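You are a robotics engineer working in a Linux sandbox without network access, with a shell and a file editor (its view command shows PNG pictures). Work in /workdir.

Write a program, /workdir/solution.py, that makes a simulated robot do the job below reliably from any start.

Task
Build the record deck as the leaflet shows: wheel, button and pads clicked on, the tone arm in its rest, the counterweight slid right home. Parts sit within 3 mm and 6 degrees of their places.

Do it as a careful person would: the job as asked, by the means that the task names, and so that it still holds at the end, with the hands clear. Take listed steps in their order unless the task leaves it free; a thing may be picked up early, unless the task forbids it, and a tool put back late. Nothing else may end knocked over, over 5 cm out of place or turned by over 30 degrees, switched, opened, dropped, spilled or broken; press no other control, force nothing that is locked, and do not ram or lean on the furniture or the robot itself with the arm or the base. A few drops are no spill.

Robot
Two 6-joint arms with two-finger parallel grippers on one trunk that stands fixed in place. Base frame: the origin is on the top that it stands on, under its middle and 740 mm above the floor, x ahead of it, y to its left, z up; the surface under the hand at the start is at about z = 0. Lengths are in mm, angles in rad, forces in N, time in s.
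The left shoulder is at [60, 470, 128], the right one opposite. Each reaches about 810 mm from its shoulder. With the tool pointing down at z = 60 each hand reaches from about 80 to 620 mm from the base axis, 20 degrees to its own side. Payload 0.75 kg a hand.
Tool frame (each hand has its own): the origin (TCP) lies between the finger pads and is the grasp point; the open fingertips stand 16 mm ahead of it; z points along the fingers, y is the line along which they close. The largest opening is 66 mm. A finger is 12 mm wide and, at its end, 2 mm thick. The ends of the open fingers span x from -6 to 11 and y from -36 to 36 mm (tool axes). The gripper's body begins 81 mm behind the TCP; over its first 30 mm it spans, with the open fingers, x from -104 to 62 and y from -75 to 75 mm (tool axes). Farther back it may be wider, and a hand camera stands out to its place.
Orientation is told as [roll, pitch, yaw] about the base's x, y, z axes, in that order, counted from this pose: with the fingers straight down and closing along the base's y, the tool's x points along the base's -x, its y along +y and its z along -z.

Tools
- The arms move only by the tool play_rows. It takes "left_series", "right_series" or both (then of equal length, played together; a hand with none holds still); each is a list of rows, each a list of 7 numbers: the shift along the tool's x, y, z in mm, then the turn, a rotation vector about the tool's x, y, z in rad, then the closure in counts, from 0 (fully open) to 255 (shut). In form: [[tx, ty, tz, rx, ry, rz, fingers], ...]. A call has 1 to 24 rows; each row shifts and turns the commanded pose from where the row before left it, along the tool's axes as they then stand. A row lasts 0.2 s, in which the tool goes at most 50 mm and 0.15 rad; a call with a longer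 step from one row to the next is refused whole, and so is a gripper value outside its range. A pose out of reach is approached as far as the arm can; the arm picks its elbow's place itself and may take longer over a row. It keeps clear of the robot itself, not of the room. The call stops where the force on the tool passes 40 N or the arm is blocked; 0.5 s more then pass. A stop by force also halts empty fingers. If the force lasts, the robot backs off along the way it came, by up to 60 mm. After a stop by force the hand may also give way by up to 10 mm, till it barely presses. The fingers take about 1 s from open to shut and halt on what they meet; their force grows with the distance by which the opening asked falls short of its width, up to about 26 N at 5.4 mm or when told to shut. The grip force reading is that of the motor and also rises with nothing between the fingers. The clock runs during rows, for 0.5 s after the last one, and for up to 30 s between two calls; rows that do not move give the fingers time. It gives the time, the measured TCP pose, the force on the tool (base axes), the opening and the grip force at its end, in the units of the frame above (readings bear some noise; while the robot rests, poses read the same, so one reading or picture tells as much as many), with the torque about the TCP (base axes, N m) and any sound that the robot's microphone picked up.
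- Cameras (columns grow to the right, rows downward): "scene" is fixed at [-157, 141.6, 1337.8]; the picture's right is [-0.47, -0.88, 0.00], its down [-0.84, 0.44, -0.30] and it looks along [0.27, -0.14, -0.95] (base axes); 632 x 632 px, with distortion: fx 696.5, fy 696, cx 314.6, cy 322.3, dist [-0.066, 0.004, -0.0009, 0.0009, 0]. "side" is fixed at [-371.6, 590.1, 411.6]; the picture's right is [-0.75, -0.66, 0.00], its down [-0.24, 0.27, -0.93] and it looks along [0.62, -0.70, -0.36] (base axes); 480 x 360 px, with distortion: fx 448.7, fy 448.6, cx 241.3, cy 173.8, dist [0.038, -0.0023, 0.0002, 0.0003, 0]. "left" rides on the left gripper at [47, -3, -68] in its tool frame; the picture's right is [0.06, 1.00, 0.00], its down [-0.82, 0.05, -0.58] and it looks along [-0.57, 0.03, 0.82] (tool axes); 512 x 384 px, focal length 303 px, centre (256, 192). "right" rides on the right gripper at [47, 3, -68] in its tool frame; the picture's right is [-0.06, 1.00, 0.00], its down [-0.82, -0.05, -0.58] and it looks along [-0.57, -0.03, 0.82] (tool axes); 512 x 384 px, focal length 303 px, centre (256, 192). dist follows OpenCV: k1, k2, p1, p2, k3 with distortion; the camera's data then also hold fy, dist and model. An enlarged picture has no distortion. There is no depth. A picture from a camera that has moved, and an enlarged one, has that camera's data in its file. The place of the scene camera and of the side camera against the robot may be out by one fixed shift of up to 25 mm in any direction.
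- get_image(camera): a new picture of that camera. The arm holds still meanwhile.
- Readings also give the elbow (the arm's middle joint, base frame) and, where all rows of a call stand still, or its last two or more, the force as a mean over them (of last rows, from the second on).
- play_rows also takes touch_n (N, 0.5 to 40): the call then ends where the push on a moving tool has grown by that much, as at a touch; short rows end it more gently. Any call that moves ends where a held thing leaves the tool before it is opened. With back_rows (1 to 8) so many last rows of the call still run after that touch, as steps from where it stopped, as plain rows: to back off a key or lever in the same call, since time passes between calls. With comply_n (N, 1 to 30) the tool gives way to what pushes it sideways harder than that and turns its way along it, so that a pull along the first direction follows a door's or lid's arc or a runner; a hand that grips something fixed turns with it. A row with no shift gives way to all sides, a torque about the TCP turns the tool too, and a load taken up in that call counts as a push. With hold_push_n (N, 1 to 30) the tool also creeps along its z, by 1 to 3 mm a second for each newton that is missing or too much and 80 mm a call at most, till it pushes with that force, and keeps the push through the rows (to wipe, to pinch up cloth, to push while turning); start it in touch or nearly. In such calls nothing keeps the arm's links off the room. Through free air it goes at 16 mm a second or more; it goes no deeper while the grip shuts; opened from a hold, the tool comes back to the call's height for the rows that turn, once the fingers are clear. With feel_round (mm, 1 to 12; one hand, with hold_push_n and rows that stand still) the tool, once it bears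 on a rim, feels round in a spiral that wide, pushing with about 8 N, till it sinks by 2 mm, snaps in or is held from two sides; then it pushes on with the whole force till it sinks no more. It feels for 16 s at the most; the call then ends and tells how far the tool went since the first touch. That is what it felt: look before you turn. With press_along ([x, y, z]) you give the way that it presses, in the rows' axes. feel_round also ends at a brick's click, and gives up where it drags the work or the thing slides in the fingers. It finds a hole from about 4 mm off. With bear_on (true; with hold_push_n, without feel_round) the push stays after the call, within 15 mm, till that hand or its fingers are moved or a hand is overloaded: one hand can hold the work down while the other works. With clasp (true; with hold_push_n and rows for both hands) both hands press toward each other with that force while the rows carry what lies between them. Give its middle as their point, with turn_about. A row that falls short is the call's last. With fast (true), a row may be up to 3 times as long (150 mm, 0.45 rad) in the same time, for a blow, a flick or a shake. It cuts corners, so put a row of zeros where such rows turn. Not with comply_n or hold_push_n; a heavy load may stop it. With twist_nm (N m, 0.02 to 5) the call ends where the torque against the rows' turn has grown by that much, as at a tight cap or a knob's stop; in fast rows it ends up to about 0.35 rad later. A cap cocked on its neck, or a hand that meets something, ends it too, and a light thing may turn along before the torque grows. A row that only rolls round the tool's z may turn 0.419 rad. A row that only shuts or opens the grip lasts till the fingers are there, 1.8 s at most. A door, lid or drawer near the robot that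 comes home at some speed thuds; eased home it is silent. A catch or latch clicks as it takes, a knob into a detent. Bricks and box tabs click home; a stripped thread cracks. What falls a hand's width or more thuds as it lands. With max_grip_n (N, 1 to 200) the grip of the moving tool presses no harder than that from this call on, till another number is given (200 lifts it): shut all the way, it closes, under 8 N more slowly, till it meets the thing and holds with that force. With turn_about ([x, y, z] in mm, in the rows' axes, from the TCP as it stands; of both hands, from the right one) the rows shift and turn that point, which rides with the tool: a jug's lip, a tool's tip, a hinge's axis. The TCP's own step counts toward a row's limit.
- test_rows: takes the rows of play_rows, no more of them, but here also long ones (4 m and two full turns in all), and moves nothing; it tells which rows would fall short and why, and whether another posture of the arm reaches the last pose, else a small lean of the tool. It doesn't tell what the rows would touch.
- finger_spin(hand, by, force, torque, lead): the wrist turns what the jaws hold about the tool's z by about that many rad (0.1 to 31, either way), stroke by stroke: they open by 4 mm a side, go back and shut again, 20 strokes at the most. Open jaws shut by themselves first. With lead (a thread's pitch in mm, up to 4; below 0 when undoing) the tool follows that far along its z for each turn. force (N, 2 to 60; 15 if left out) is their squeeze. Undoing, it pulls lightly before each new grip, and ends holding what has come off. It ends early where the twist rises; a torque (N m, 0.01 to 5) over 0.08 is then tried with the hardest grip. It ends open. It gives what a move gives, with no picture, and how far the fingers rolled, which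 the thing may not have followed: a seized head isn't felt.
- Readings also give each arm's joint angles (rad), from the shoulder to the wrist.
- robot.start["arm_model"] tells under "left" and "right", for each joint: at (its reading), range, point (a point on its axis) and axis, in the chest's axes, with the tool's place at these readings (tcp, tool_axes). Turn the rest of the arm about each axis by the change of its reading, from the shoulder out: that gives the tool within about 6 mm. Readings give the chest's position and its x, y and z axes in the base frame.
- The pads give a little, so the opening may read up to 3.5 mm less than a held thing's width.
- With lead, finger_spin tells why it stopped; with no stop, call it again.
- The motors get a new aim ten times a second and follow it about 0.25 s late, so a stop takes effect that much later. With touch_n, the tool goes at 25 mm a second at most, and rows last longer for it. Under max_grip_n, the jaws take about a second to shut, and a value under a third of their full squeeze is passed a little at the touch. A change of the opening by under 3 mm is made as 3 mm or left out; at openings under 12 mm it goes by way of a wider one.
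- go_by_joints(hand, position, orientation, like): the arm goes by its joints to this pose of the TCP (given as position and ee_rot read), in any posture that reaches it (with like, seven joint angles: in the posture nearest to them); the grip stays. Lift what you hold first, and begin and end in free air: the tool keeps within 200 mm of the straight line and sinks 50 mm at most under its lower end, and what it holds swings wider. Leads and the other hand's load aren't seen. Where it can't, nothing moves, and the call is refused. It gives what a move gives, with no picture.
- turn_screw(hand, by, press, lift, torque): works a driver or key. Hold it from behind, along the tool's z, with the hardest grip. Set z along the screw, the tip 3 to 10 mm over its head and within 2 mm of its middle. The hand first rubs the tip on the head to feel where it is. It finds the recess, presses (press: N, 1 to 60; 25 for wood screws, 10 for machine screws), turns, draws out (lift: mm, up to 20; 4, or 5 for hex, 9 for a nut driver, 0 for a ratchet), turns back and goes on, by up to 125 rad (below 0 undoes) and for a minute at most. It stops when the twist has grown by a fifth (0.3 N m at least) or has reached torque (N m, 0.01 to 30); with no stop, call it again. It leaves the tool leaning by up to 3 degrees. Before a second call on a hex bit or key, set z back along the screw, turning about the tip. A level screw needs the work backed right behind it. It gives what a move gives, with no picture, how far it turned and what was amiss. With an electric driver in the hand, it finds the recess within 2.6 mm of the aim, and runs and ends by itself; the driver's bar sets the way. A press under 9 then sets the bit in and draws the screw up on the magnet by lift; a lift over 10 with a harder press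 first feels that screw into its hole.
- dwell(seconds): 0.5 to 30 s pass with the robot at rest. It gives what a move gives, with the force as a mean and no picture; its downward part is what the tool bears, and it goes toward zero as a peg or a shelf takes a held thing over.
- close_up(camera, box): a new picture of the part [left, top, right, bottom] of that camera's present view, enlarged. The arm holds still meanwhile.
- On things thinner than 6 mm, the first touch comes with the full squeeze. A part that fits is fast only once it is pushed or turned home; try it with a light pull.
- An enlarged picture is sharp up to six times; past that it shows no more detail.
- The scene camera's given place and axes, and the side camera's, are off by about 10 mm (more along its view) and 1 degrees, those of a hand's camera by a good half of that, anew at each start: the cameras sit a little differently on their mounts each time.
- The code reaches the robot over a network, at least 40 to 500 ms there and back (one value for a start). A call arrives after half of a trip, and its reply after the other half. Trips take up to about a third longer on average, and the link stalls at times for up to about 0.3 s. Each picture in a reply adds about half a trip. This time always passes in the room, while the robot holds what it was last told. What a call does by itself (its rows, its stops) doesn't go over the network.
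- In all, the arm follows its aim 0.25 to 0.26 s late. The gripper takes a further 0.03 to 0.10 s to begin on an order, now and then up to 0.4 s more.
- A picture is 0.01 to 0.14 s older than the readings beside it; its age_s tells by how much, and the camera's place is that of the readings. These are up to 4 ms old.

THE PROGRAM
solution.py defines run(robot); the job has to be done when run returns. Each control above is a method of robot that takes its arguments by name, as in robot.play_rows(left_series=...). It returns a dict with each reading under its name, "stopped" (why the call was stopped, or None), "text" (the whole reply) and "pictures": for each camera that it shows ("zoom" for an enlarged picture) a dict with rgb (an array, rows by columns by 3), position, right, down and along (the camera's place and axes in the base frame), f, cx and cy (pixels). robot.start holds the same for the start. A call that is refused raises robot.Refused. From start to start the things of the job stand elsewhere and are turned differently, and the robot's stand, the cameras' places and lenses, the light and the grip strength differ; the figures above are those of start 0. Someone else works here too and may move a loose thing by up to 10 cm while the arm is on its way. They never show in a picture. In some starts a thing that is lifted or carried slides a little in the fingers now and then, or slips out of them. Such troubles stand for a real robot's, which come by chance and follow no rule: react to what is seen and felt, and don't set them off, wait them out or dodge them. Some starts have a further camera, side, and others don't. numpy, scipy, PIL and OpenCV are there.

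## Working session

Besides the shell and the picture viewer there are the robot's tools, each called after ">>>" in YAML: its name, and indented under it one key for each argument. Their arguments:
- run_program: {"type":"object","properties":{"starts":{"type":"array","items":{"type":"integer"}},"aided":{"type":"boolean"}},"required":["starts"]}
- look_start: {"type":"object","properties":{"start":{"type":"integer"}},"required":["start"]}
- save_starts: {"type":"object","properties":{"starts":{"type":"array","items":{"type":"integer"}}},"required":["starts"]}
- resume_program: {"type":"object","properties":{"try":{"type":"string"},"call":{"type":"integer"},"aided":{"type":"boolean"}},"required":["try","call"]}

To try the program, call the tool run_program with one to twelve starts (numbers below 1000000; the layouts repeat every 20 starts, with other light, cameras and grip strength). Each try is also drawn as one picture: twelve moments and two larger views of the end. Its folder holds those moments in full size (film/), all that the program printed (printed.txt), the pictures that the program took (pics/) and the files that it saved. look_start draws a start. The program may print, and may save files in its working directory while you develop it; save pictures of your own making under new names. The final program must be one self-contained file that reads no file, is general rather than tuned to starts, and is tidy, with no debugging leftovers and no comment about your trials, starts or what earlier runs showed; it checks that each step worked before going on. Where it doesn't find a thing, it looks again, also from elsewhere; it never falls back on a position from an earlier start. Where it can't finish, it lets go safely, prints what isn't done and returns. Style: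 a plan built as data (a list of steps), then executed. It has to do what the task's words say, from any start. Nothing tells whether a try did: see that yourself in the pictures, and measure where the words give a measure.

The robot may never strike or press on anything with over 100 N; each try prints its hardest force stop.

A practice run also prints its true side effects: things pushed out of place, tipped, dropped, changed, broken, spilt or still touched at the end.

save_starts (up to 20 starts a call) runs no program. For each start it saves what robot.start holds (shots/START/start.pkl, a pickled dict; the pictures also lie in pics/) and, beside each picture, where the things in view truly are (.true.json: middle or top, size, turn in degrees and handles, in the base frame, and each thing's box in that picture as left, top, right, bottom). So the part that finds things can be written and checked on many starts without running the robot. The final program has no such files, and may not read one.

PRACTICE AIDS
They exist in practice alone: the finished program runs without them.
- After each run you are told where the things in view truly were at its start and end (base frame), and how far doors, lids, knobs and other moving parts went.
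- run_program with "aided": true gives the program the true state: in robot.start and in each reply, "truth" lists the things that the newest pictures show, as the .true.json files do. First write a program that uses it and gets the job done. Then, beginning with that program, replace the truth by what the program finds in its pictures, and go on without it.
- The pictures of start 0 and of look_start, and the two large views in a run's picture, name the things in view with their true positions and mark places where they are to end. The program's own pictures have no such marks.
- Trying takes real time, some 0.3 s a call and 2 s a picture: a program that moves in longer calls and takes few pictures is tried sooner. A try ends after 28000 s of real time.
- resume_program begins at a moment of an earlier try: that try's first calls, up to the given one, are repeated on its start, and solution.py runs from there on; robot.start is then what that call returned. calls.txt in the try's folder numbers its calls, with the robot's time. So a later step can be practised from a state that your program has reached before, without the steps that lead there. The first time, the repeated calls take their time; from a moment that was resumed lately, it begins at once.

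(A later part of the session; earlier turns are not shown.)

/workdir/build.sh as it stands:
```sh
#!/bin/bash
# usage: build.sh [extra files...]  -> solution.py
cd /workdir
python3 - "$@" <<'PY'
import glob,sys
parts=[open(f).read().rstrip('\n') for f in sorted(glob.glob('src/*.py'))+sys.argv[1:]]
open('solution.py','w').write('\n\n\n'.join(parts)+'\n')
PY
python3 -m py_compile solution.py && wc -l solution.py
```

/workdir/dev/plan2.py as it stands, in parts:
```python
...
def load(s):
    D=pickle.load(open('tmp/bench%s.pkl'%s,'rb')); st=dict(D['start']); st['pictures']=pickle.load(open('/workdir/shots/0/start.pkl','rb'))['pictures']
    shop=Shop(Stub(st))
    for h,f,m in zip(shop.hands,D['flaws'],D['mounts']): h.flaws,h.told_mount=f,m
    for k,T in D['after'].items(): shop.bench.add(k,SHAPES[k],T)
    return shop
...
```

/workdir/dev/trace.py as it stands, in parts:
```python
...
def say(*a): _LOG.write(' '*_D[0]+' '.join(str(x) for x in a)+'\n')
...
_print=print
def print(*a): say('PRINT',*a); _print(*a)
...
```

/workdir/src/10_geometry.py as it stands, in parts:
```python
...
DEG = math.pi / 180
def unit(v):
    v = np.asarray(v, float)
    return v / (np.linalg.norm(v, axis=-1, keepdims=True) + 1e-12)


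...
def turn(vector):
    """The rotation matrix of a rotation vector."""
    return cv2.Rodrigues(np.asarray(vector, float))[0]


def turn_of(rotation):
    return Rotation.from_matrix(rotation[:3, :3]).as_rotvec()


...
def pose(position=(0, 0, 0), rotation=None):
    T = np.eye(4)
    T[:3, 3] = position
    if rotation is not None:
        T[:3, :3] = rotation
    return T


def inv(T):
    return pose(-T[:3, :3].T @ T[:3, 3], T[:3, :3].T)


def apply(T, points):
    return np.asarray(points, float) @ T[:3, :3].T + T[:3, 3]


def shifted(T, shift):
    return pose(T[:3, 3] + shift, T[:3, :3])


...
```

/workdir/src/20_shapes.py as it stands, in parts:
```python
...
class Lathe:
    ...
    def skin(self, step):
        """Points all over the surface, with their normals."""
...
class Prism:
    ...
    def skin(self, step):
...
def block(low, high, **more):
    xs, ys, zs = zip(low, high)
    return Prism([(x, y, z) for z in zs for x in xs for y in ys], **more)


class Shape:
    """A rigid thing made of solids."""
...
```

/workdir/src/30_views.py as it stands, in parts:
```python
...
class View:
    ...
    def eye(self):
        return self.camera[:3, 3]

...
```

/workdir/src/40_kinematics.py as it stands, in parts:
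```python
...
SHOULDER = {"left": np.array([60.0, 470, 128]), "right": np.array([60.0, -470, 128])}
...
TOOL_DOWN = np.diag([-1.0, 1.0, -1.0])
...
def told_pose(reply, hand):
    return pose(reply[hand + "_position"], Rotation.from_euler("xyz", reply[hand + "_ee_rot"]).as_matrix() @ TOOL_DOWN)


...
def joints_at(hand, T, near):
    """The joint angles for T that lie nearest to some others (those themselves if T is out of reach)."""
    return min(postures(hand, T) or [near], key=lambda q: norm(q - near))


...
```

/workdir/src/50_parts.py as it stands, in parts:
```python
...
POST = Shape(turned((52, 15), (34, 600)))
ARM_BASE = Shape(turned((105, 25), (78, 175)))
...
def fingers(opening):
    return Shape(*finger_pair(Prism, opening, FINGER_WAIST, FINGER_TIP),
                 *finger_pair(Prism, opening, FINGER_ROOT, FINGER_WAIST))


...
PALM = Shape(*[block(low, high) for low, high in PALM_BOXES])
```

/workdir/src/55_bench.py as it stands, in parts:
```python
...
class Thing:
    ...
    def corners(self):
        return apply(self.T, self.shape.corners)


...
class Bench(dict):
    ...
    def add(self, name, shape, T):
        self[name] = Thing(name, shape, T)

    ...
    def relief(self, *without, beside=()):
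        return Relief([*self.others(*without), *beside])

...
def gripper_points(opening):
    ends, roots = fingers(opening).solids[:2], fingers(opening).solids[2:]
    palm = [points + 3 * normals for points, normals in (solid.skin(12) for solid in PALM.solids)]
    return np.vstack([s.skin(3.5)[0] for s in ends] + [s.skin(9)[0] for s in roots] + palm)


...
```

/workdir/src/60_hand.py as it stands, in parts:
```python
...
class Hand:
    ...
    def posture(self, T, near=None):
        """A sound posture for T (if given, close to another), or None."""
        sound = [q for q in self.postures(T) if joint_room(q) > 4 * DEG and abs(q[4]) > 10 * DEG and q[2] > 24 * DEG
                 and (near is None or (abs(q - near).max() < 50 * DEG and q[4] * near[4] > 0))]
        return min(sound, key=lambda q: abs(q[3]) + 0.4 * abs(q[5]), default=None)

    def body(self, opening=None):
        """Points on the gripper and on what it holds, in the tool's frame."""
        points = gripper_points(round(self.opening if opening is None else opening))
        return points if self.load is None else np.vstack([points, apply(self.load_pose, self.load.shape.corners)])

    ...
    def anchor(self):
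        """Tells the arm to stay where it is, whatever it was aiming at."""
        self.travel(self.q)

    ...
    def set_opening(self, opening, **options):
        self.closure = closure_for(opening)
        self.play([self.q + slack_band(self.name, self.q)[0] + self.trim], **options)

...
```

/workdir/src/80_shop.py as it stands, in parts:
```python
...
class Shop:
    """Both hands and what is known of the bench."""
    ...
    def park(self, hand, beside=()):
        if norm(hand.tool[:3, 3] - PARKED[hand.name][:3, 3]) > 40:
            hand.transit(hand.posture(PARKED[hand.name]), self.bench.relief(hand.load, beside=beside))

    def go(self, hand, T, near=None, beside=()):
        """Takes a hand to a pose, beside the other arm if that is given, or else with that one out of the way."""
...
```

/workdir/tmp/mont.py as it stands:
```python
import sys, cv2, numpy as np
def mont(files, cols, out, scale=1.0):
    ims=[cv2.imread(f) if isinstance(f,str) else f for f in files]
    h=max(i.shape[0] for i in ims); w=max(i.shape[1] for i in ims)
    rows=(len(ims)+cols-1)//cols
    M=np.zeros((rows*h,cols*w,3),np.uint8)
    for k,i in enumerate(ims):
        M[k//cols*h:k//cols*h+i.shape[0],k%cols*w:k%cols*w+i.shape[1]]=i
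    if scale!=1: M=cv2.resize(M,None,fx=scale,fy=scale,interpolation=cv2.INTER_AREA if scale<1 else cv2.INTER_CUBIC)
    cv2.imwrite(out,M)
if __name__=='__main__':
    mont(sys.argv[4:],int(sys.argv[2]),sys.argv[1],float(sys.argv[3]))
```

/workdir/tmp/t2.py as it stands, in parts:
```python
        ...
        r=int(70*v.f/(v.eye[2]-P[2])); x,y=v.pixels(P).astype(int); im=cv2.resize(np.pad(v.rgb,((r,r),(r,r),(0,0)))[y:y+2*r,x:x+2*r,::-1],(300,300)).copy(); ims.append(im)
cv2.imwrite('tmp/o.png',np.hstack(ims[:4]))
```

View /workdir/runs/042_start136/film.png

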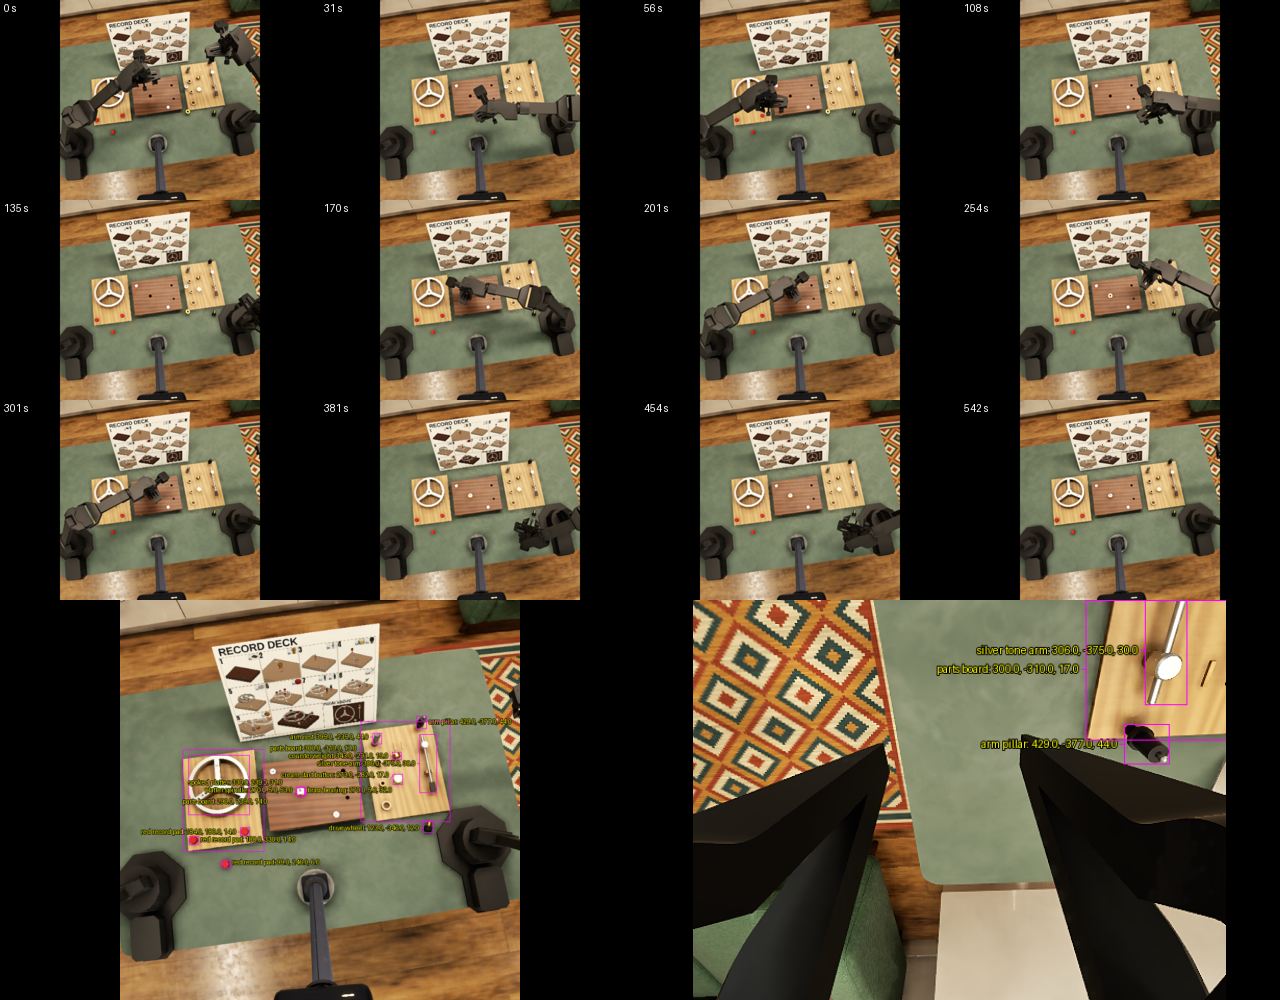

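```bash
cd /workdir; cat > tmp/t6.py <<'E'
exec(open('/workdir/dev/lib.py').read())
np.set_printoptions(precision=0)
C0=PALM.corners
S=(0.4,0.5,0.6,0.7,0.8)
def cone(n,T,op):
    P=apply(T,np.vstack([np.vstack([s.skin(8)[0] for s in PALM.solids]),fingers(round(op)).corners]))-SHOULDER[n]*(1,1,0); d=np.hypot(P[:,0],P[:,1]); k=(d+.6*P[:,2]).argmin()
    return np.array([(d+s*P[:,2]).min() for s in S]),P[k].round(),apply(inv(T),P[k]+SHOULDER[n]*(1,1,0)).round()
low=[]
for p in sorted(glob.glob('runs/0*/calls.pkl')):
    try: C=pickle.load(open(p,'rb'))
    except Exception: continue
    for k,(name,kw,r) in enumerate(C,1):
        if name not in('play_rows','go_by_joints'): continue
        n=kw.get('hand') or ('left' if 'left_series' in kw else 'right')
        if np.hypot(*(r[n+'_position']-SHOULDER[n])[:2])>260: continue
        c=cone(n,told_pose(r,n),r[n+'_gripper_width'])
        if 'meet the' in r['text']: print('BLOCK',p[5:-10],k,n,*c,r[n+'_gripper_width'])
        elif p[5:-10] not in('042_start136',): low.append((c[0][2],p[5:-10],k,n,*c))
for l in sorted(low,key=lambda l:l[0])[:16]: print(*l[1:])
E
python3 tmp/t6.py; grep "meet the" runs/021_start0/log.txt | cut -c1-250
```

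```text
BLOCK 021_start0 159 right [108. 127. 145. 164. 183.] [ -9.  32. 187.] [ -28.   35. -215.] 0.0
BLOCK 021_start0 161 right [107. 125. 144. 163. 182.] [-10.  29. 190.] [ -28.   35. -215.] 0.0
BLOCK 021_start0 162 right [120. 139. 158. 171. 183.] [-26.  37. 188.] [ -28.   35. -200.] 0.0
BLOCK 021_start0 164 right [106. 124. 143. 161. 179.] [ -2.  34. 181.] [ -28.    4. -215.] 0.0
BLOCK 021_start0 178 right [ 84. 105. 125. 145. 165.] [ -4.   4. 199.] [  -7.   -4. -215.] 0.0
BLOCK 021_start0 179 right [ 84. 105. 125. 145. 165.] [  1.  -1. 207.] [ -14.    4. -215.] 0.0
BLOCK 021_start0 180 right [ 84. 105. 125. 145. 165.] [ -4.   5. 199.] [  -7.   -4. -215.] 0.0
BLOCK 021_start0 181 right [ 84. 105. 125. 145. 165.] [  1.  -1. 206.] [ -14.    4. -215.] 0.0
BLOCK 021_start0 182 right [ 85. 105. 125. 144. 164.] [ -3.   4. 199.] [  -7.   -4. -215.] 0.0
BLOCK 021_start0 183 right [ 84. 105. 124. 144. 164.] [ -4.   4. 199.] [  -7.   -4. -215.] 0.0
BLOCK 021_start0 184 right [ 85. 105. 125. 145. 162.] [ -2.   4. 200.] [  -7.   -4. -215.] 0.0
BLOCK 021_start0 185 right [ 84. 103. 123. 143. 161.] [ -1.   3. 200.] [  -7.   -4. -215.] 0.0
BLOCK 021_start0 190 right [ 72.  90. 106. 123. 139.] [ -5.   9. 161.] [  28.  -27. -215.] 0.0
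BLOCK 021_start0 191 right [ 75.  92. 108. 124. 140.] [ -6.   9. 162.] [  28.  -27. -215.] 0.0
BLOCK 021_start0 193 right [ 75.  92. 109. 125. 141.] [ -5.  10. 163.] [  28.  -27. -215.] 0.0
BLOCK 021_start0 194 right [ 76.  93. 109. 125. 142.] [ -5.  10. 163.] [  28.  -27. -215.] 0.0
BLOCK 021_start0 196 right [ 76.  93. 109. 125. 142.] [ -5.  10. 164.] [  28.  -27. -215.] 0.0
BLOCK 021_start0 198 right [ 76.  93. 109. 126. 142.] [ -6.  10. 164.] [  28.  -27. -215.] 0.0
BLOCK 021_start0 203 right [ 73.  91. 109. 126. 143.] [ -2.   6. 170.] [  28.  -19. -215.] 0.0
BLOCK 021_start0 210 right [ 75.  94. 112. 130. 148.] [ -1.  -3. 181.] [  14.  -35. -200.] 0.0
BLOCK 021_start0 211 right [ 76.  94. 112. 130. 148.] [  1.  -3. 181.] [  14.  -35. -200.] 0.0
BLOCK 021_start0 212 right [ 76.  94. 112. 130. 148.] [  2.  -3. 180.] [  14.  -35. -200.] 0.0
BLOCK 021_start0 214 right [ 76.  94. 112. 130. 148.] [  3.  -3. 180.] [  14.  -35. -200.] 0.0
BLOCK 021_start0 215 right [ 76.  95. 113. 130. 148.] [  4.  -3. 179.] [  14.  -35. -200.] 0.0
BLOCK 021_start0 218 right [ 76.  94. 112. 129. 147.] [  1.  -3. 180.] [  14.  -35. -192.] 0.0
BLOCK 021_start0 225 right [ 84. 103. 123. 143. 161.] [ -2.  -4. 197.] [   7.  -35. -169.] 0.0
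BLOCK 021_start0 228 right [ 87. 107. 128. 148. 169.] [ -4.   4. 205.] [  28.  -35. -161.] 0.0
BLOCK 021_start0 235 right [ 87. 107. 128. 149. 170.] [ -3.   2. 207.] [  28.  -35. -154.] 0.0
BLOCK 021_start0 236 right [ 84. 105. 126. 146. 167.] [  1.   1. 207.] [  28.  -35. -154.] 0.0
BLOCK 021_start0 237 right [ 88. 109. 130. 151. 171.] [  0.   5. 209.] [  28.  -35. -146.] 0.0
BLOCK 021_start0 238 right [ 87. 109. 130. 152. 173.] [ -0.  -0. 216.] [  28.  -27. -146.] 0.0
BLOCK 021_start0 242 right [ 98. 122. 145. 168. 192.] [ -4.  -5. 231.] [  21.  -35. -154.] 0.0
BLOCK 021_start0 247 right [ 96. 120. 143. 167. 191.] [  1.  -1. 237.] [  21.  -35. -154.] 0.0
BLOCK 021_start0 253 right [113. 140. 167. 194. 221.] [  4.   2. 271.] [  28.  -12. -154.] 0.0
BLOCK 034_start0 129 left [118. 128. 137. 145. 154.] [ 26. -78.  91.] [ 14. -75. -56.] 39.6
BLOCK 042_start136 196 right [123. 124. 126. 128. 129.] [ 32. 112.  16.] [-2. 18. 15.] 34.8
BLOCK 042_start136 220 right [124. 125. 127. 128. 130.] [ 33. 112.  16.] [-2. 16. 15.] 31.0
BLOCK 042_start136 241 right [121. 122. 124. 125. 127.] [ 30. 111.  15.] [-2. 18. 15.] 34.8
BLOCK 042_start136 265 right [124. 125. 127. 128. 130.] [ 33. 112.  16.] [-2. 16. 15.] 31.0
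BLOCK 042_start136 287 right [127. 130. 132. 135. 137.] [ 40. 110.  25.] [ -2. -21.  15.] 40.8
BLOCK 042_start136 314 right [123. 125. 127. 129. 130.] [ 32. 113.  17.] [-1. 21. 15.] 40.8
BLOCK 042_start137 202 right [140. 147. 153. 160. 167.] [-38. 106.  68.] [ 29. -75. -56.] 40.9
021_start0 208 right [ 69.  86. 103. 120. 136.] [ -2.  -1. 168.] [  28.  -35. -200.]
021_start0 209 right [ 71.  88. 105. 121. 138.] [ -1.  -3. 169.] [  28.  -35. -200.]
021_start0 189 right [ 72.  89. 105. 121. 137.] [ -6.   6. 161.] [  28.  -27. -215.]
021_start0 205 right [ 71.  89. 106. 123. 140.] [ -1.   2. 172.] [  28.  -19. -215.]
021_start0 199 right [ 73.  90. 107. 123. 139.] [ -3.   7. 164.] [  28.  -27. -215.]
021_start0 188 right [ 73.  90. 107. 123. 139.] [ -7.   6. 163.] [  28.  -27. -215.]
021_start0 187 right [ 74.  91. 108. 124. 140.] [ -7.   7. 163.] [  28.  -27. -215.]
021_start0 201 right [ 73.  90. 108. 125. 143.] [  2.   3. 174.] [  28.  -19. -215.]
021_start0 192 right [ 75.  92. 108. 124. 141.] [ -6.   9. 163.] [  28.  -27. -215.]
021_start0 204 right [ 73.  91. 108. 125. 142.] [ -1.   6. 170.] [  28.  -19. -215.]
021_start0 195 right [ 76.  93. 109. 125. 142.] [ -5.   9. 164.] [  28.  -27. -215.]
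021_start0 207 right [ 73.  91. 109. 127. 145.] [ -1.   2. 178.] [  28.  -19. -200.]
021_start0 206 right [ 74.  92. 109. 127. 145.] [ -2.   1. 178.] [  28.  -19. -200.]
021_start0 197 right [ 76.  93. 109. 126. 142.] [ -6.  10. 164.] [  28.  -27. -215.]
021_start0 217 right [ 76.  94. 112. 130. 148.] [ -2.  -2. 181.] [  14.  -35. -192.]
021_start0 202 right [ 76.  94. 112. 129. 147.] [ -2.   7. 175.] [  28.  -19. -215.]
   # 159 play_rows {} | right hand out of reach, approached as far as the arm can: row 9 (row 9: the arm would meet the robot's body; short by 33.0 mm and 0.14 rad) stops so far: 1
   # 161 play_rows {} | right hand out of reach, approached as far as the arm can: row 1 (row 1: the arm would meet the robot's body; short by 24.0 mm and 0.105 rad) stops so far: 1
   # 162 play_rows {} | right hand out of reach, approached as far as the arm can: row 2 (row 2: the arm would meet the robot's body; short by 22.0 mm and 0.14 rad) stops so far: 1
   # 164 play_rows {} | right hand out of reach, approached as far as the arm can: row 3 (row 3: the arm would meet the robot's body; short by 24.0 mm and 0.14 rad) stops so far: 1
   # 178 play_rows {} | right hand out of reach, approached as far as the arm can: row 3 (row 3: the arm would meet the robot's body; short by 20.0 mm and 0.14 rad) stops so far: 1
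   # 179 play_rows {} | right hand out of reach, approached as far as the arm can: row 1 (row 1: the arm would meet the robot's body; short by 20.0 mm and 0.14 rad) stops so far: 1
   # 180 play_rows {} | right hand out of reach, approached as far as the arm can: row 1 (row 1: the arm would meet the robot's body; short by 23.0 mm and 0.14 rad) stops so far: 1
   # 181 play_rows {} | right hand out of reach, approached as far as the arm can: row 1 (row 1: the arm would meet the robot's body; short by 23.0 mm and 0.122 rad) stops so far: 1
   # 182 play_rows {} | right hand out of reach, approached as far as the arm can: row 1 (row 1: the arm would meet the robot's body; short by 21.0 mm and 0.105 rad) stops so far: 1
   # 183 play_rows {} | right hand out of reach, approached as far as the arm can: row 1 (row 1: the arm would meet the robot's body; short by 25.0 mm and 0.14 rad) stops so far: 1
   # 184 play_rows {} | right hand out of reach, approached as far as the arm can: row 3 (row 3: the arm would meet the robot's body; short by 22.0 mm and 0.105 rad) stops so far: 1
   # 185 play_rows {} | right hand out of reach, approached as far as the arm can: row 1 (row 1: the arm would meet the robot's body; short by 22.0 mm and 0.122 rad) stops so far: 1
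   # 190 play_rows {} | right hand out of reach, approached as far as the arm can: row 2 (row 2: the arm would meet the robot's body; short by 15.0 mm and 0.14 rad) stops so far: 2
   # 191 play_rows {} | right hand out of reach, approached as far as the arm can: row 2 (row 2: the arm would meet the robot's body; short by 25.0 mm and 0.14 rad) stops so far: 2
   # 193 play_rows {} | right hand out of reach, approached as far as the arm can: row 1 (row 1: the arm would meet the robot's body; short by 13.0 mm and 0.122 rad) stops so far: 2
   # 194 play_rows {} | right hand out of reach, approached as far as the arm can: row 1 (row 1: the arm would meet the robot's body; short by 4.0 mm and 0.017 rad) stops so far: 2
   # 196 play_rows {} | right hand out of reach, approached as far as the arm can: row 1 (row 1: the arm would meet the robot's body; short by 17.0 mm and 0.14 rad) stops so far: 2
   # 198 play_rows {} | right hand out of reach, approached as far as the arm can: row 1 (row 1: the arm would meet the robot's body; short by 10.0 mm and 0.14 rad) stops so far: 2
   # 203 play_rows {} | right hand out of reach, approached as far as the arm can: row 2 (row 2: the arm would meet the robot's body; short by 9.0 mm and 0.052 rad) stops so far: 3 stopped in row 2 (right hand): the arm was blocked (arm near the robo
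   # 210 play_rows {} | right hand out of reach, approached as far as the arm can: row 8 (row 8: the arm would meet the robot's body; short by 3.0 mm and 0.017 rad) stops so far: 3
   # 211 play_rows {} | right hand out of reach, approached as far as the arm can: row 1 (row 1: the arm would meet the robot's body; short by 21.0 mm and 0.122 rad) stops so far: 3
   # 212 play_rows {} | right hand out of reach, approached as far as the arm can: row 1 (row 1: the arm would meet the robot's body; short by 16.0 mm and 0.105 rad) stops so far: 3
   # 214 play_rows {} | right hand out of reach, approached as far as the arm can: row 1 (row 1: the arm would meet the robot's body; short by 20.0 mm and 0.14 rad) stops so far: 3
   # 215 play_rows {} | right hand out of reach, approached as far as the arm can: row 1 (row 1: the arm would meet the robot's body; short by 18.0 mm and 0.122 rad) stops so far: 3
   # 218 play_rows {} | right hand out of reach, approached as far as the arm can: row 1 (row 1: the arm would meet the robot's body; short by 15.0 mm and 0.07 rad) stops so far: 3
   # 225 play_rows {} | right hand out of reach, approached as far as the arm can: row 1 (row 1: the arm would meet the robot's body; short by 9.0 mm and 0.052 rad) stops so far: 3
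   # 228 play_rows {} | right hand out of reach, approached as far as the arm can: row 1 (row 1: the arm would meet the robot's body; short by 13.0 mm and 0.087 rad) stops so far: 3
   # 235 play_rows {} | right hand out of reach, approached as far as the arm can: row 3 (row 3: the arm would meet the robot's body; short by 14.0 mm and 0.087 rad) stops so far: 3
   # 236 play_rows {} | right hand out of reach, approached as far as the arm can: row 1 (row 1: the arm would meet the robot's body; short by 9.0 mm and 0.052 rad) stops so far: 3
   # 237 play_rows {} | right hand out of reach, approached as far as the arm can: row 1 (row 1: the arm would meet the robot's body; short by 12.0 mm and 0.087 rad) stops so far: 3
   # 238 play_rows {} | right hand out of reach, approached as far as the arm can: row 1 (row 1: the arm would meet the robot's body; short by 38.0 mm and 0.122 rad) stops so far: 3
   # 242 play_rows {} | right hand out of reach, approached as far as the arm can: row 1 (row 1: the arm would meet the robot's body; short by 5.0 mm and 0.087 rad) stops so far: 3
   # 247 play_rows {} | right hand out of reach, approached as far as the arm can: row 1 (row 1: the arm would meet the robot's body; short by 12.0 mm and 0.087 rad) stops so far: 3
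   # 253 play_rows {} | right hand out of reach, approached as far as the arm can: row 1 (row 1: the arm would meet the robot's body; short by 4.0 mm and 0.052 rad) stops so far: 3
```

```bash
cd /workdir; cat > dev/exp_body.py <<'E'
def experiment(robot):
    rng=np.random.default_rng(1); shop=Shop(robot); h=shop.hands[1]; B=shop.bench; out=[]
    B.add('post',POST,np.eye(4)); B.add('any',Shape(block((-100,-700,0),(790,700,90))),np.eye(4))
    for k in shop.hands: B.add(k.name+' base',ARM_BASE,pose(SHOULDER[k.name]*(1,1,0)))
    for k in shop.hands: shop.park(k)
    rel=B.relief(); S=SHOULDER['right']*(1,1,0); n=0
    while n<70:
        az=rng.uniform(0,110)*DEG; out_=np.array([math.cos(az),math.sin(az),0]); d=rng.uniform(0,2*math.pi); lean=rng.uniform(0,55)*DEG
        R=turn(np.array([math.cos(d),math.sin(d),0])*lean)@turn(Z*rng.uniform(-math.pi,math.pi))@TOOL_DOWN
        if R[:,2]@out_>0.3: continue
        T=pose(S+out_*260+Z*rng.uniform(10,35),R); up=shifted(T,150*Z); q=h.posture(up)
        if q is None or h.posture(T,q) is None or h.posture(shifted(T,-100*out_),q) is None or apply(T,h.body())[:,2].min()<-8: continue
        try: shop.go(h,up); h.set_opening(rng.choice([30,42]))
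        except Setback as e: say('skip',e); h.anchor(); continue
        n+=1
        for j in range(6):
            A=T@pose(rotation=turn(Z*(0 if j==0 else rng.uniform(-1,1)))); A=shifted(A,Z*(0 if j<3 else rng.uniform(0,60))); way=turn(Z*rng.uniform(-.4,.4))@-out_
            P=[shifted(A,60*Z),A]+[shifted(A,way*9*k) for k in range(1,23)]; rows=[]; cur=h.aim
            for E in P: s=inv(cur)@E; rows.append([*s[:3,3].round(2).tolist(),*turn_of(s).round(5).tolist(),h.closure]); cur=E
            try: t=robot.r.test_rows(right_series=rows)['text']
            except robot.Refused as e: t='REFUSED '+str(e)
            out.append((P,h.q,h.opening,t))
        pickle.dump(out,open('body.pkl','wb'))
    for o in out[:4]: _print(o[3][:500])
E
./build.sh dev/trace.py dev/exp_body.py; head -5 runs/042_start136/calls.txt | cut -c1-150
```

```text
2590 solution.py
1 2.5 s go_by_joints
2 4.5 s go_by_joints
3 4.6 s close_up
4 9.7 s go_by_joints
5 9.8 s get_image
```

>>> resume_program:
  try: "042_start136"
  call: 1

```text
start 136: the program ran to its end; ended at 3 s after 0 calls; force stops 0; side effects: none; picture: runs/043_start136/film.png
truly, at the start (base frame, mm): brass bearing middle [152.0, -193.0, 16.0], turned -176.0 degrees; platter spindle middle [293.0, -206.0, 45.0], turned -179.0 degrees; spoked platter middle [330.0, 239.0, 31.0], turned -91.0 degrees; arm pillar middle [429.0, -377.0, 44.0], turned -159.0 degrees; arm rest middle [395.0, -235.0, 44.0], turned -90.0 degrees; silver tone arm middle [306.0, -375.0, 30.0], turned -90.0 degrees; counterweight middle [343.0, -291.0, 19.0], turned 103.0 degrees; drive wheel middle [123.0, -346.0, 12.0], turned -26.0 degrees; cream start button middle [273.0, -282.0, 17.0], turned 6.0 degrees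; red record pad middle [180.0, 330.0, 14.0], turned 83.0 degrees; red record pad middle [99.0, 246.0, 6.0], turned 170.0 degrees; red record pad middle [184.0, 180.0, 14.0], turned -91.0 degrees; record deck plinth middle [270.0, -30.0, 26.0], turned -90.0 degrees; parts board middle [300.0, -310.0, 17.0], turned -90.0 degrees; leaflet middle [558.0, -42.0, 133.0], turned -90.0 degrees; parts board middle [290.0, 239.0, 14.0], turned -91.0 degrees
truly, at the end (base frame, mm): brass bearing middle [152.0, -193.0, 16.0], turned -176.0 degrees; platter spindle middle [293.0, -206.0, 45.0], turned -179.0 degrees; spoked platter middle [330.0, 239.0, 31.0], turned -91.0 degrees; arm pillar middle [429.0, -377.0, 44.0], turned -159.0 degrees; arm rest middle [395.0, -235.0, 44.0], turned -90.0 degrees; silver tone arm middle [306.0, -375.0, 30.0], turned -90.0 degrees; counterweight middle [343.0, -291.0, 19.0], turned 103.0 degrees; drive wheel middle [123.0, -346.0, 12.0], turned -26.0 degrees; cream start button middle [273.0, -282.0, 17.0], turned 6.0 degrees; red record pad middle [180.0, 330.0, 14.0], turned 83.0 degrees; red record pad middle [99.0, 246.0, 6.0], turned 170.0 degrees; red record pad middle [184.0, 180.0, 14.0], turned -91.0 degrees; parts board middle [300.0, -310.0, 17.0], turned -90.0 degrees; parts board middle [290.0, 239.0, 14.0], turned -91.0 degrees; record deck plinth middle [270.0, -30.0, 26.0], turned -90.0 degrees; leaflet middle [558.0, -42.0, 133.0], turned -90.0 degrees
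FAILED hands = [Hand(robot, name) for name in SHOULDER]
                  ~~~~^^^^^^^^^^^^^
  File "solution.py", line 836, in __init__
    self.told_mount = inv(self.told) @ View(robot.start["pictures"][name]).told
                                            ~~~~~~~~~~~~~~~~~~~~~~~^^^^^^
KeyError: 'left'
```

```bash
cd /workdir; sed -i 's/^    rng=np.random.default_rng(1); shop=Shop(robot)/    robot.start=dict(robot.start,pictures={n:robot.get_image(camera=n)["pictures"][n] for n in SHOULDER})\n&/' dev/exp_body.py; ./build.sh dev/trace.py dev/exp_body.py
```

```text
2591 solution.py
```

>>> resume_program:
  try: "042_start136"
  call: 1

```text
start 136: the program ran to its end; ended at 324 s after 564 calls; force stops 0; side effects: none; picture: runs/044_start136/film.png
truly, at the start (base frame, mm): brass bearing middle [152.0, -193.0, 16.0], turned -176.0 degrees; platter spindle middle [293.0, -206.0, 45.0], turned -179.0 degrees; spoked platter middle [330.0, 239.0, 31.0], turned -91.0 degrees; arm pillar middle [429.0, -377.0, 44.0], turned -159.0 degrees; arm rest middle [395.0, -235.0, 44.0], turned -90.0 degrees; silver tone arm middle [306.0, -375.0, 30.0], turned -90.0 degrees; counterweight middle [343.0, -291.0, 19.0], turned 103.0 degrees; drive wheel middle [123.0, -346.0, 12.0], turned -26.0 degrees; cream start button middle [273.0, -282.0, 17.0], turned 6.0 degrees; red record pad middle [180.0, 330.0, 14.0], turned 83.0 degrees; red record pad middle [99.0, 246.0, 6.0], turned 170.0 degrees; red record pad middle [184.0, 180.0, 14.0], turned -91.0 degrees; record deck plinth middle [270.0, -30.0, 26.0], turned -90.0 degrees; parts board middle [300.0, -310.0, 17.0], turned -90.0 degrees; leaflet middle [558.0, -42.0, 133.0], turned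 -90.0 degrees; parts board middle [290.0, 239.0, 14.0], turned -91.0 degrees
truly, at the end (base frame, mm): brass bearing middle [152.0, -193.0, 16.0], turned -176.0 degrees; platter spindle middle [293.0, -206.0, 45.0], turned -179.0 degrees; spoked platter middle [330.0, 239.0, 31.0], turned -91.0 degrees; arm pillar middle [429.0, -377.0, 44.0], turned -159.0 degrees; arm rest middle [395.0, -235.0, 44.0], turned -90.0 degrees; silver tone arm middle [306.0, -375.0, 30.0], turned -90.0 degrees; counterweight middle [343.0, -291.0, 19.0], turned 103.0 degrees; drive wheel middle [123.0, -346.0, 12.0], turned -26.0 degrees; cream start button middle [273.0, -282.0, 17.0], turned 6.0 degrees; red record pad middle [180.0, 330.0, 14.0], turned 83.0 degrees; red record pad middle [99.0, 246.0, 6.0], turned 170.0 degrees; red record pad middle [184.0, 180.0, 14.0], turned -91.0 degrees; parts board middle [300.0, -310.0, 17.0], turned -90.0 degrees; record deck plinth middle [270.0, -30.0, 26.0], turned -90.0 degrees; leaflet middle [558.0, -42.0, 133.0], turned -90.0 degrees; parts board middle [290.0, 239.0, 14.0], turned -91.0 degrees
right hand would fall short: row 10, 11, 12, 13, 14, 15, 16, 17, 18, 19, 20, 21, 22, 23, 24 (row 10: the arm would meet the robot's body; short by 11.0 mm and 0.0 rad; no clear posture reaches the last pose from here)
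right hand would fall short: row 10, 11, 12, 13, 14, 15, 16, 17, 18, 19, 20, 21, 22, 23, 24 (row 10: the arm would meet the robot's body; short by 11.0 mm and 0.0 rad; no clear posture reaches the last pose from here)
right hand would fall short: row 11, 12, 13, 14, 15, 16, 17, 18, 19, 20, 21, 22, 23, 24 (row 11: the arm would meet the robot's body; short by 3.0 mm and 0.0 rad; no clear posture reaches the last pose from here)
right hand would fall short: row 13, 14, 15, 16, 17, 18, 19, 20, 21, 22, 23, 24 (row 13: the arm would meet the robot's body; short by 8.0 mm and 0.0 rad; no clear posture reaches the last pose from here)
```

```bash
cd /workdir; cat > tmp/t7.py <<'E'
exec(open('/workdir/dev/lib.py').read())
np.set_printoptions(precision=0)
O=pickle.load(open('runs/044_start136/body.pkl','rb')); S=SHOULDER['right']*(1,1,0); D=[]
print(collections.Counter((re.search(r'row \d+: ([^;]*)',t) or [0,t[:40]])[1] for *_,t in O))
for P,q,op,t in O:
    m=re.search(r"row (\d+): the arm would meet the robot's body; short by ([\d.]+) mm and ([\d.]+)",t)
    if not m or int(m[1])<3: continue
    k=int(m[1])-1; way=unit(P[k][:3,3]-P[k-1][:3,3]); T=shifted(P[k],-way*float(m[2])); D.append((T,joints_at('right',T,q),op,float(m[2]),float(m[3])))
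pickle.dump(D,open('tmp/body_D.pkl','wb')); print(len(D),np.percentile([d[3] for d in D],[5,25,50,75,95]),np.percentile([d[4]*100 for d in D],[50,95]))
rows=[]
for T,q,op,*_ in D:
    G=gripper_points(round(op)); P=apply(T,G)-S; d=np.hypot(P[:,0],P[:,1]); k=(d+.55*P[:,2]).argmin(); rows.append(np.r_[(d+.55*P[:,2]).min(),d[k],P[k,2],math.atan2(P[k,1],P[k,0])/DEG,G[k],q/DEG])
rows=np.array(rows); print(np.percentile(rows[:,0],[0,5,25,50,75,95,100]))
for r in rows[np.argsort(-rows[:,0])][:60:2]: print(r[:4],r[4:7],r[7:])
print()
for r in rows[np.argsort(-rows[:,0])][60::16]: print(r[:4],r[4:7],r[7:])
E
python3 tmp/t7.py
```

```text
Counter({"the arm would meet the robot's body": 395, 'joint 6 at its end (1 is at the shoulder)': 25})
395 [ 3.  5.  7. 10. 12.] [0. 0.]
[100. 114. 125. 132. 141. 152. 160.]
[160. 120.  74.  30.] [ 7. 16. 15.] [ 42. -21. 143.  -6.  77. -67.]
[158. 117.  74. 111.] [ 9. 16. 15.] [124.   6. 132. -11.  95.   8.]
[157. 117.  74.  22.] [  9. -21.  15.] [ 46. -19. 144. -10.  78.  38.]
[155. 119.  67.  10.] [-2. 22. 15.] [ 31. -21. 145. -15.  75. -53.]
[154. 144.  19.  52.] [  9. -22.  15.] [ 60. -23. 154.  -2.  50.  36.]
[154. 107.  85.  99.] [-107.   22.  -92.] [  86.  -15.  152.   -6.   31. -147.]
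[154. 121.  59.  43.] [-2. 22. 15.] [ 69.  -3. 139. -19.  83. -37.]
[154.  83. 128. 129.] [-32. -75. -56.] [120. -26. 148. -13.  69. 153.]
[152.  85. 122.  57.] [-32.  75. -56.] [ 89. -12. 149. -24.  69. -96.]
[152. 121.  57.  -5.] [  9. -22.  15.] [-14. -32. 151.  12.  68.   0.]
[152. 120.  59.  48.] [  9. -16.  15.] [ 61.  -4. 138. -10.  83. 110.]
[152. 120.  58.  29.] [  9. -21.  15.] [ 55. -24. 149. -12.  70.  41.]
[151.  77. 136.  97.] [  6. -78. -56.] [ 97. -28. 148.   0.  67.  86.]
[151. 117.  60.  63.] [ 9. 16. 15.] [  43.  -17.  145.   14.   76. -105.]
[150.  82. 125. 122.] [-29. -75. -53.] [121. -20. 147.  -9.  68. 131.]
[150. 114.  66.  24.] [-29. -78. -56.] [ 38. -15. 152. -22.  41. 133.]
[150. 112.  68.  23.] [ 68. -12. -68.] [ 26. -22. 158.  -3.  32.  10.]
[149. 118.  57. 109.] [ 9. 16. 15.] [135.   4. 137. -17.  86. -14.]
[149.  87. 112.  39.] [ 29.  78. -56.] [ 46. -18. 148. -15.  62. -47.]
[148. 111.  68. 104.] [ 68. -12. -68.] [ 83. -13. 156.  39.  45. -37.]
[148.  74. 134. 115.] [-29.  75. -53.] [116. -18. 146. -21.  79. -67.]
[148. 117.  55.  49.] [-29.  78. -56.] [ 50. -17. 154. -16.  34. -83.]
[147. 127.  37.  43.] [-2. 22. 15.] [  57.  -15.  147.   -5.   67. -138.]
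[147.  77. 127.  54.] [-32.  75. -56.] [ 83. -17. 149. -26.  71. -86.]
[147. 125.  39.  39.] [ 9. 22. 15.] [ 81.  -9. 149. -28.  80.  69.]
[147. 112.  63.  44.] [ 29. -78. -56.] [ 53. -13. 152. -30.  47. 117.]
[147. 109.  69.  34.] [ 68. -12. -68.] [ 22. -24. 160.  -1.  32.  31.]
[147.  81. 120.  44.] [-32. -75. -56.] [ 22. -31. 152.  -1.  61. 136.]
[146. 112.  63.  51.] [-29.  78. -56.] [  49.  -17.  153.    5.   37. -117.]
[146. 116.  55. 111.] [  9. -16.  15.] [106. -28. 149.   7.  71. -11.]

[146.  88. 105.  41.] [-32.  75. -56.] [  70.  -27.  154.  -11.   54. -121.]
[144. 111.  60.  50.] [-29.  78. -56.] [ 61. -17. 154. -18.  37. -93.]
[141. 119.  40.  36.] [  9. -16.  15.] [ 14. -14. 147.  17.  73. -21.]
[140. 126.  25.  31.] [ 9. 16. 15.] [ 40. -11. 147.  -8.  64. -36.]
[138.  91.  84.  35.] [ 29.  78. -56.] [  36.  -10.  149.   21.   61. -117.]
[137. 114.  41.  58.] [ 9. 16. 15.] [ 58. -15. 146.  -1.  69. -47.]
[135.  66. 126.  34.] [ 32. -75. -56.] [ 64. -32. 153. -22.  66.  90.]
[134.  76. 106.  93.] [ -6. -78. -56.] [ 90. -26. 153.   7.  57.  82.]
[133.  86.  85.   2.] [-107.   22.  -92.] [   4.  -16.  154.  -16.   34. -148.]
[131.  83.  89.  99.] [ -6. -78. -56.] [101. -18. 152.   1.  53.  91.]
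[130.  84.  84.  53.] [ 32. -75. -56.] [105. -10. 157. -44.  61. 111.]
[129.  66. 115.  89.] [ 29.  78. -56.] [ 98. -20. 151. -19.  67. -38.]
[128.  87.  76.  45.] [-29. -78. -56.] [ 50. -22. 155.  -1.  44. 109.]
[127. 130.  -5.  99.] [ 9. 16. 15.] [107.  -9. 151. -12.  56.  21.]
[126.  83.  79.  37.] [ 29. -78. -56.] [ 54. -22. 156. -27.  51. 108.]
[124. 119.   9.  89.] [ 9. 16. 15.] [ 87. -14. 151.   3.  57. -82.]
[123. 117.  11.  52.] [ 9. 22. 15.] [ 60. -15. 152. -11.  59.  -8.]
[121.  56. 118.  67.] [ 68. -12. -68.] [ 54. -39. 158.  22.  64. -29.]
[119. 118.   1.  78.] [ 9. 22. 15.] [104.   7. 143. -19.  76.  65.]
[117.  74.  77.  94.] [-29. -78. -56.] [ 83. -19. 155.  -1.  48. 121.]
[112.  70.  77.  89.] [ 29. -78. -56.] [ 77. -20. 156.  -1.  48.  82.]
```

```bash
cd /workdir; cat > tmp/t8.py <<'E'
exec(open('/workdir/dev/lib.py').read())
D=pickle.load(open('tmp/body_D.pkl','rb')); S=SHOULDER['right']*(1,1,0)
K={'tip':lambda o:[(3,s*o/2,15) for s in(1,-1)],'tcp':lambda o:[(0,0,0)],'fing-35':lambda o:[(0,s*(o/2+15),-35) for s in(1,-1)],'bar-70':lambda o:[(0,s*70,-70) for s in(1,-1)],'bar-90':lambda o:[(0,s*70,-90) for s in(1,-1)],'cam':lambda o:[(55,0,-80)],'motor':lambda o:[(-95,0,-115)],'palm':lambda o:[(0,0,-100)]}
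ims=[]
for n,f in K.items():
    im=np.full((400,400,3),255,np.uint8)
    for g in range(0,201,20): cv2.line(im,(2*g,0),(2*g,400),(200,200,200) if g%100 else (0,0,0)); cv2.line(im,(0,399-2*g),(400,399-2*g),(200,200,200) if g%100 else (0,0,0))
    for T,q,op,*_ in D:
        for p in apply(T,np.array(f(op),float))-S:
            az=math.atan2(p[1],p[0])/DEG; cv2.circle(im,(int(2*np.hypot(*p[:2])),int(399-2*p[2])),2,(255,0,0) if az<30 else (0,140,0) if az<70 else (0,0,255),-1)
    cv2.putText(im,n,(5,20),0,.7,(0,0,0),2); ims.append(im)
cv2.imwrite('tmp/o.png',np.vstack([np.hstack(ims[:4]),np.hstack(ims[4:])]))
E
python3 tmp/t8.py
```

```text
(no output)
```

View /workdir/tmp/o.png

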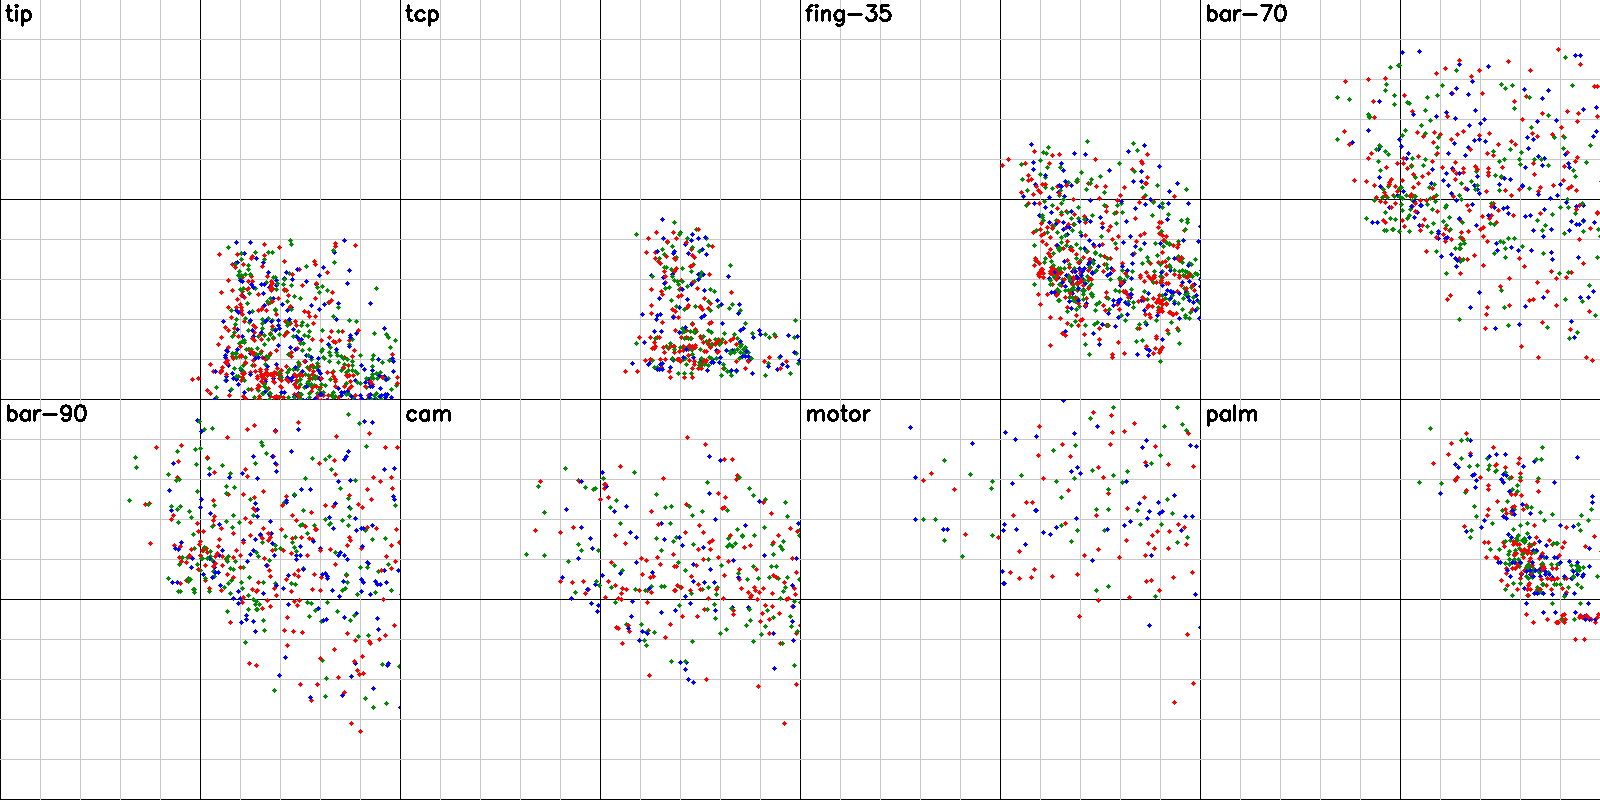

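```bash
cd /workdir; cat > tmp/t9.py <<'E'
exec(open('/workdir/dev/lib.py').read())
from scipy.optimize import least_squares
np.set_printoptions(precision=1)
D=pickle.load(open('tmp/body_D.pkl','rb')); S=SHOULDER['right']*(1,1,0)
Ts=np.array([d[0] for d in D]); ops=np.array([d[2] for d in D]); qs=np.array([d[1] for d in D])
def boxpts(lo,hi,n):
    g=np.stack(np.meshgrid(*[np.linspace(0,1,k) for k in n]),-1).reshape(-1,3); g=g[((g==0)|(g==1)).sum(1)>=2]; return np.array(lo)+g*(np.array(hi)-lo)
F=np.array([np.vstack([np.linspace(s.corners[:4],s.corners[4:],5).reshape(-1,3) for s in fingers(round(o)).solids]) for o in ops])
def parts(p):
    bx,by,bz0,bz1,cx,cz0,mx,mz=p[5:13]
    return [F,boxpts((-bx,-by,bz1),(bx,by,bz0),(3,9,3)),boxpts((25,-12,-93),(cx,12,cz0),(3,3,3)),boxpts((mx,-22,-138),(-25,22,mz),(4,3,3))]
def sd(P,p):
    d=np.hypot(P[...,0],P[...,1]); out=[]
    for R,H in ((p[0],p[1]),(p[2],p[3])):
        a,b=d-R,P[...,2]-H; out.append((np.hypot(np.maximum(a,0),np.maximum(b,0))+np.minimum(np.maximum(a,b),0)).min(-1))
    return np.array(out)
def dist(p):
    return np.array([sd((G if G.ndim==3 else G[None])@Ts[:,:3,:3].transpose(0,2,1)+Ts[:,None,:3,3]-S,p) for G in parts(p)])-p[4]
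p0=np.array([102,72,55,160,12,20,75,-60,-100,62,-68,-104,-92.])
for free in (5,13):
    r=least_squares(lambda x:np.r_[dist(np.r_[x,p0[free:]]).min((0,1)),(x-p0[:free])/20],p0[:free],loss='soft_l1',f_scale=3,diff_step=1e-2); p=np.r_[r.x,p0[free:]]
    M=dist(p); e=M.min((0,1)); who=M.reshape(8,-1).argmin(0); print(p,np.percentile(e,[0,5,25,50,75,95,100]))
    for w in range(8):
        if (who==w).any(): print(' ',['fing','bar','cam','motor'][w//2],['drum','turret'][w%2],(who==w).sum(),np.percentile(e[who==w],[0,10,50,90,100]))
az=np.degrees(np.arctan2(*(Ts[:,:2,3]-S[:2]).T[::-1]))
for a in range(-10,130,10):
    m=(abs(az-a-5)<5)&(who==0)
    if m.any(): print(a,m.sum(),np.percentile(e[m],[0,50,100]))
E
python3 tmp/t9.py
```

```text
[ 126.3   88.6   62.3  149.4  -11.8   20.    75.   -60.  -100.    62.   -68.  -104.   -92. ] [-22.   -7.7  -3.7   0.3   3.1   6.4  10.8]
  fing drum 303 [-22.   -6.2   0.4   5.7  10. ]
  bar drum 52 [-11.4  -6.9  -1.2   4.    9.3]
  bar turret 1 [2.4 2.4 2.4 2.4 2.4]
  cam drum 23 [-9.1 -6.8 -1.1  4.8  6.5]
  cam turret 1 [-0.4 -0.4 -0.4 -0.4 -0.4]
  motor drum 6 [4.7 4.8 6.6 9.  9.2]
  motor turret 9 [-6.8 -5.5 -0.1  3.5 10.8]
[ 129.3   93.1   42.   223.3  -14.8   16.5   77.4  -69.2  -77.1   59.3  -66.7 -262.5 -117.9] [-22.   -7.8  -3.4   0.2   2.8   6.1  15. ]
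  fing drum 333 [-22.   -6.5   0.3   5.1  15. ]
  bar drum 32 [-9.  -5.9  0.8  2.9  9.3]
  cam drum 22 [-9.5 -5.9 -0.   4.3  6.4]
  motor drum 5 [-3.3 -2.8 -1.2  6.8 11.7]
  motor turret 3 [-1.  -0.5  1.6  4.9  5.7]
-10 9 [-7.  -0.2  9. ]
0 18 [-6.5 -1.5  4. ]
10 19 [-10.7   2.    6.4]
20 25 [-1.8  2.8  7.2]
30 28 [-2.7  3.8  6.3]
40 25 [-3.4  2.9 15. ]
50 38 [-11.8   1.6   7.5]
60 34 [-12.5  -2.8   3.9]
70 32 [-15.4  -4.2   1.1]
80 37 [-22.   -3.4   5.3]
90 30 [-18.2  -0.9   4.1]
100 22 [-7.6  2.2  7.9]
110 10 [-8.   1.8  5. ]
120 1 [2.6 2.6 2.6]
```

```bash
cd /workdir; cat > tmp/t10.py <<'E'
exec(open('/workdir/dev/lib.py').read())
np.set_printoptions(precision=0)
D=[(T,op,'right') for T,q,op,*_ in pickle.load(open('tmp/body_D.pkl','rb'))]
for run,ks in (('042_start136',(196,287)),('042_start137',(202,)),('034_start0',(129,))):
    C=pickle.load(open('runs/%s/calls.pkl'%run,'rb'))
    for k in ks: n='left' if 'left_series' in C[k-1][1] else 'right'; r=C[k-1][2]; D.append((told_pose(r,n),r[n+'_gripper_width'],n))
for R,H,R2 in ((117,70,55),(117,78,55),(117,78,65),(117,84,65),(117,90,70)):
    w=[]
    for T,op,n in D:
        x,y,z=(apply(T,gripper_points(round(op)))-SHOULDER[n]*(1,1,0)).T; d=np.hypot(x,y); w.append(np.minimum(np.maximum(d-R,z-H),d-R2).min())
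    print(R,H,R2,np.percentile(w[:-4],[0,5,25,50,75,90,97,100]),np.array(w[-4:]))
E
python3 tmp/t10.py
```

```text
117 70 55 [-26. -12.  -6.  -2.   1.   5.   7.  13.] [-4. -5. -4. -1.]
117 78 55 [-26. -14.  -9.  -5.  -0.   2.   4.   6.] [-5. -6. -8. -9.]
117 78 65 [-36. -17.  -9.  -5.  -1.   2.   3.   5.] [-5. -6. -8. -9.]
117 84 65 [-36. -19. -11.  -7.  -2.   0.   2.   4.] [-11.  -7.  -8. -15.]
117 90 70 [-41. -23. -14.  -9.  -4.  -1.   1.   4.] [-11.  -7.  -8. -19.]
```

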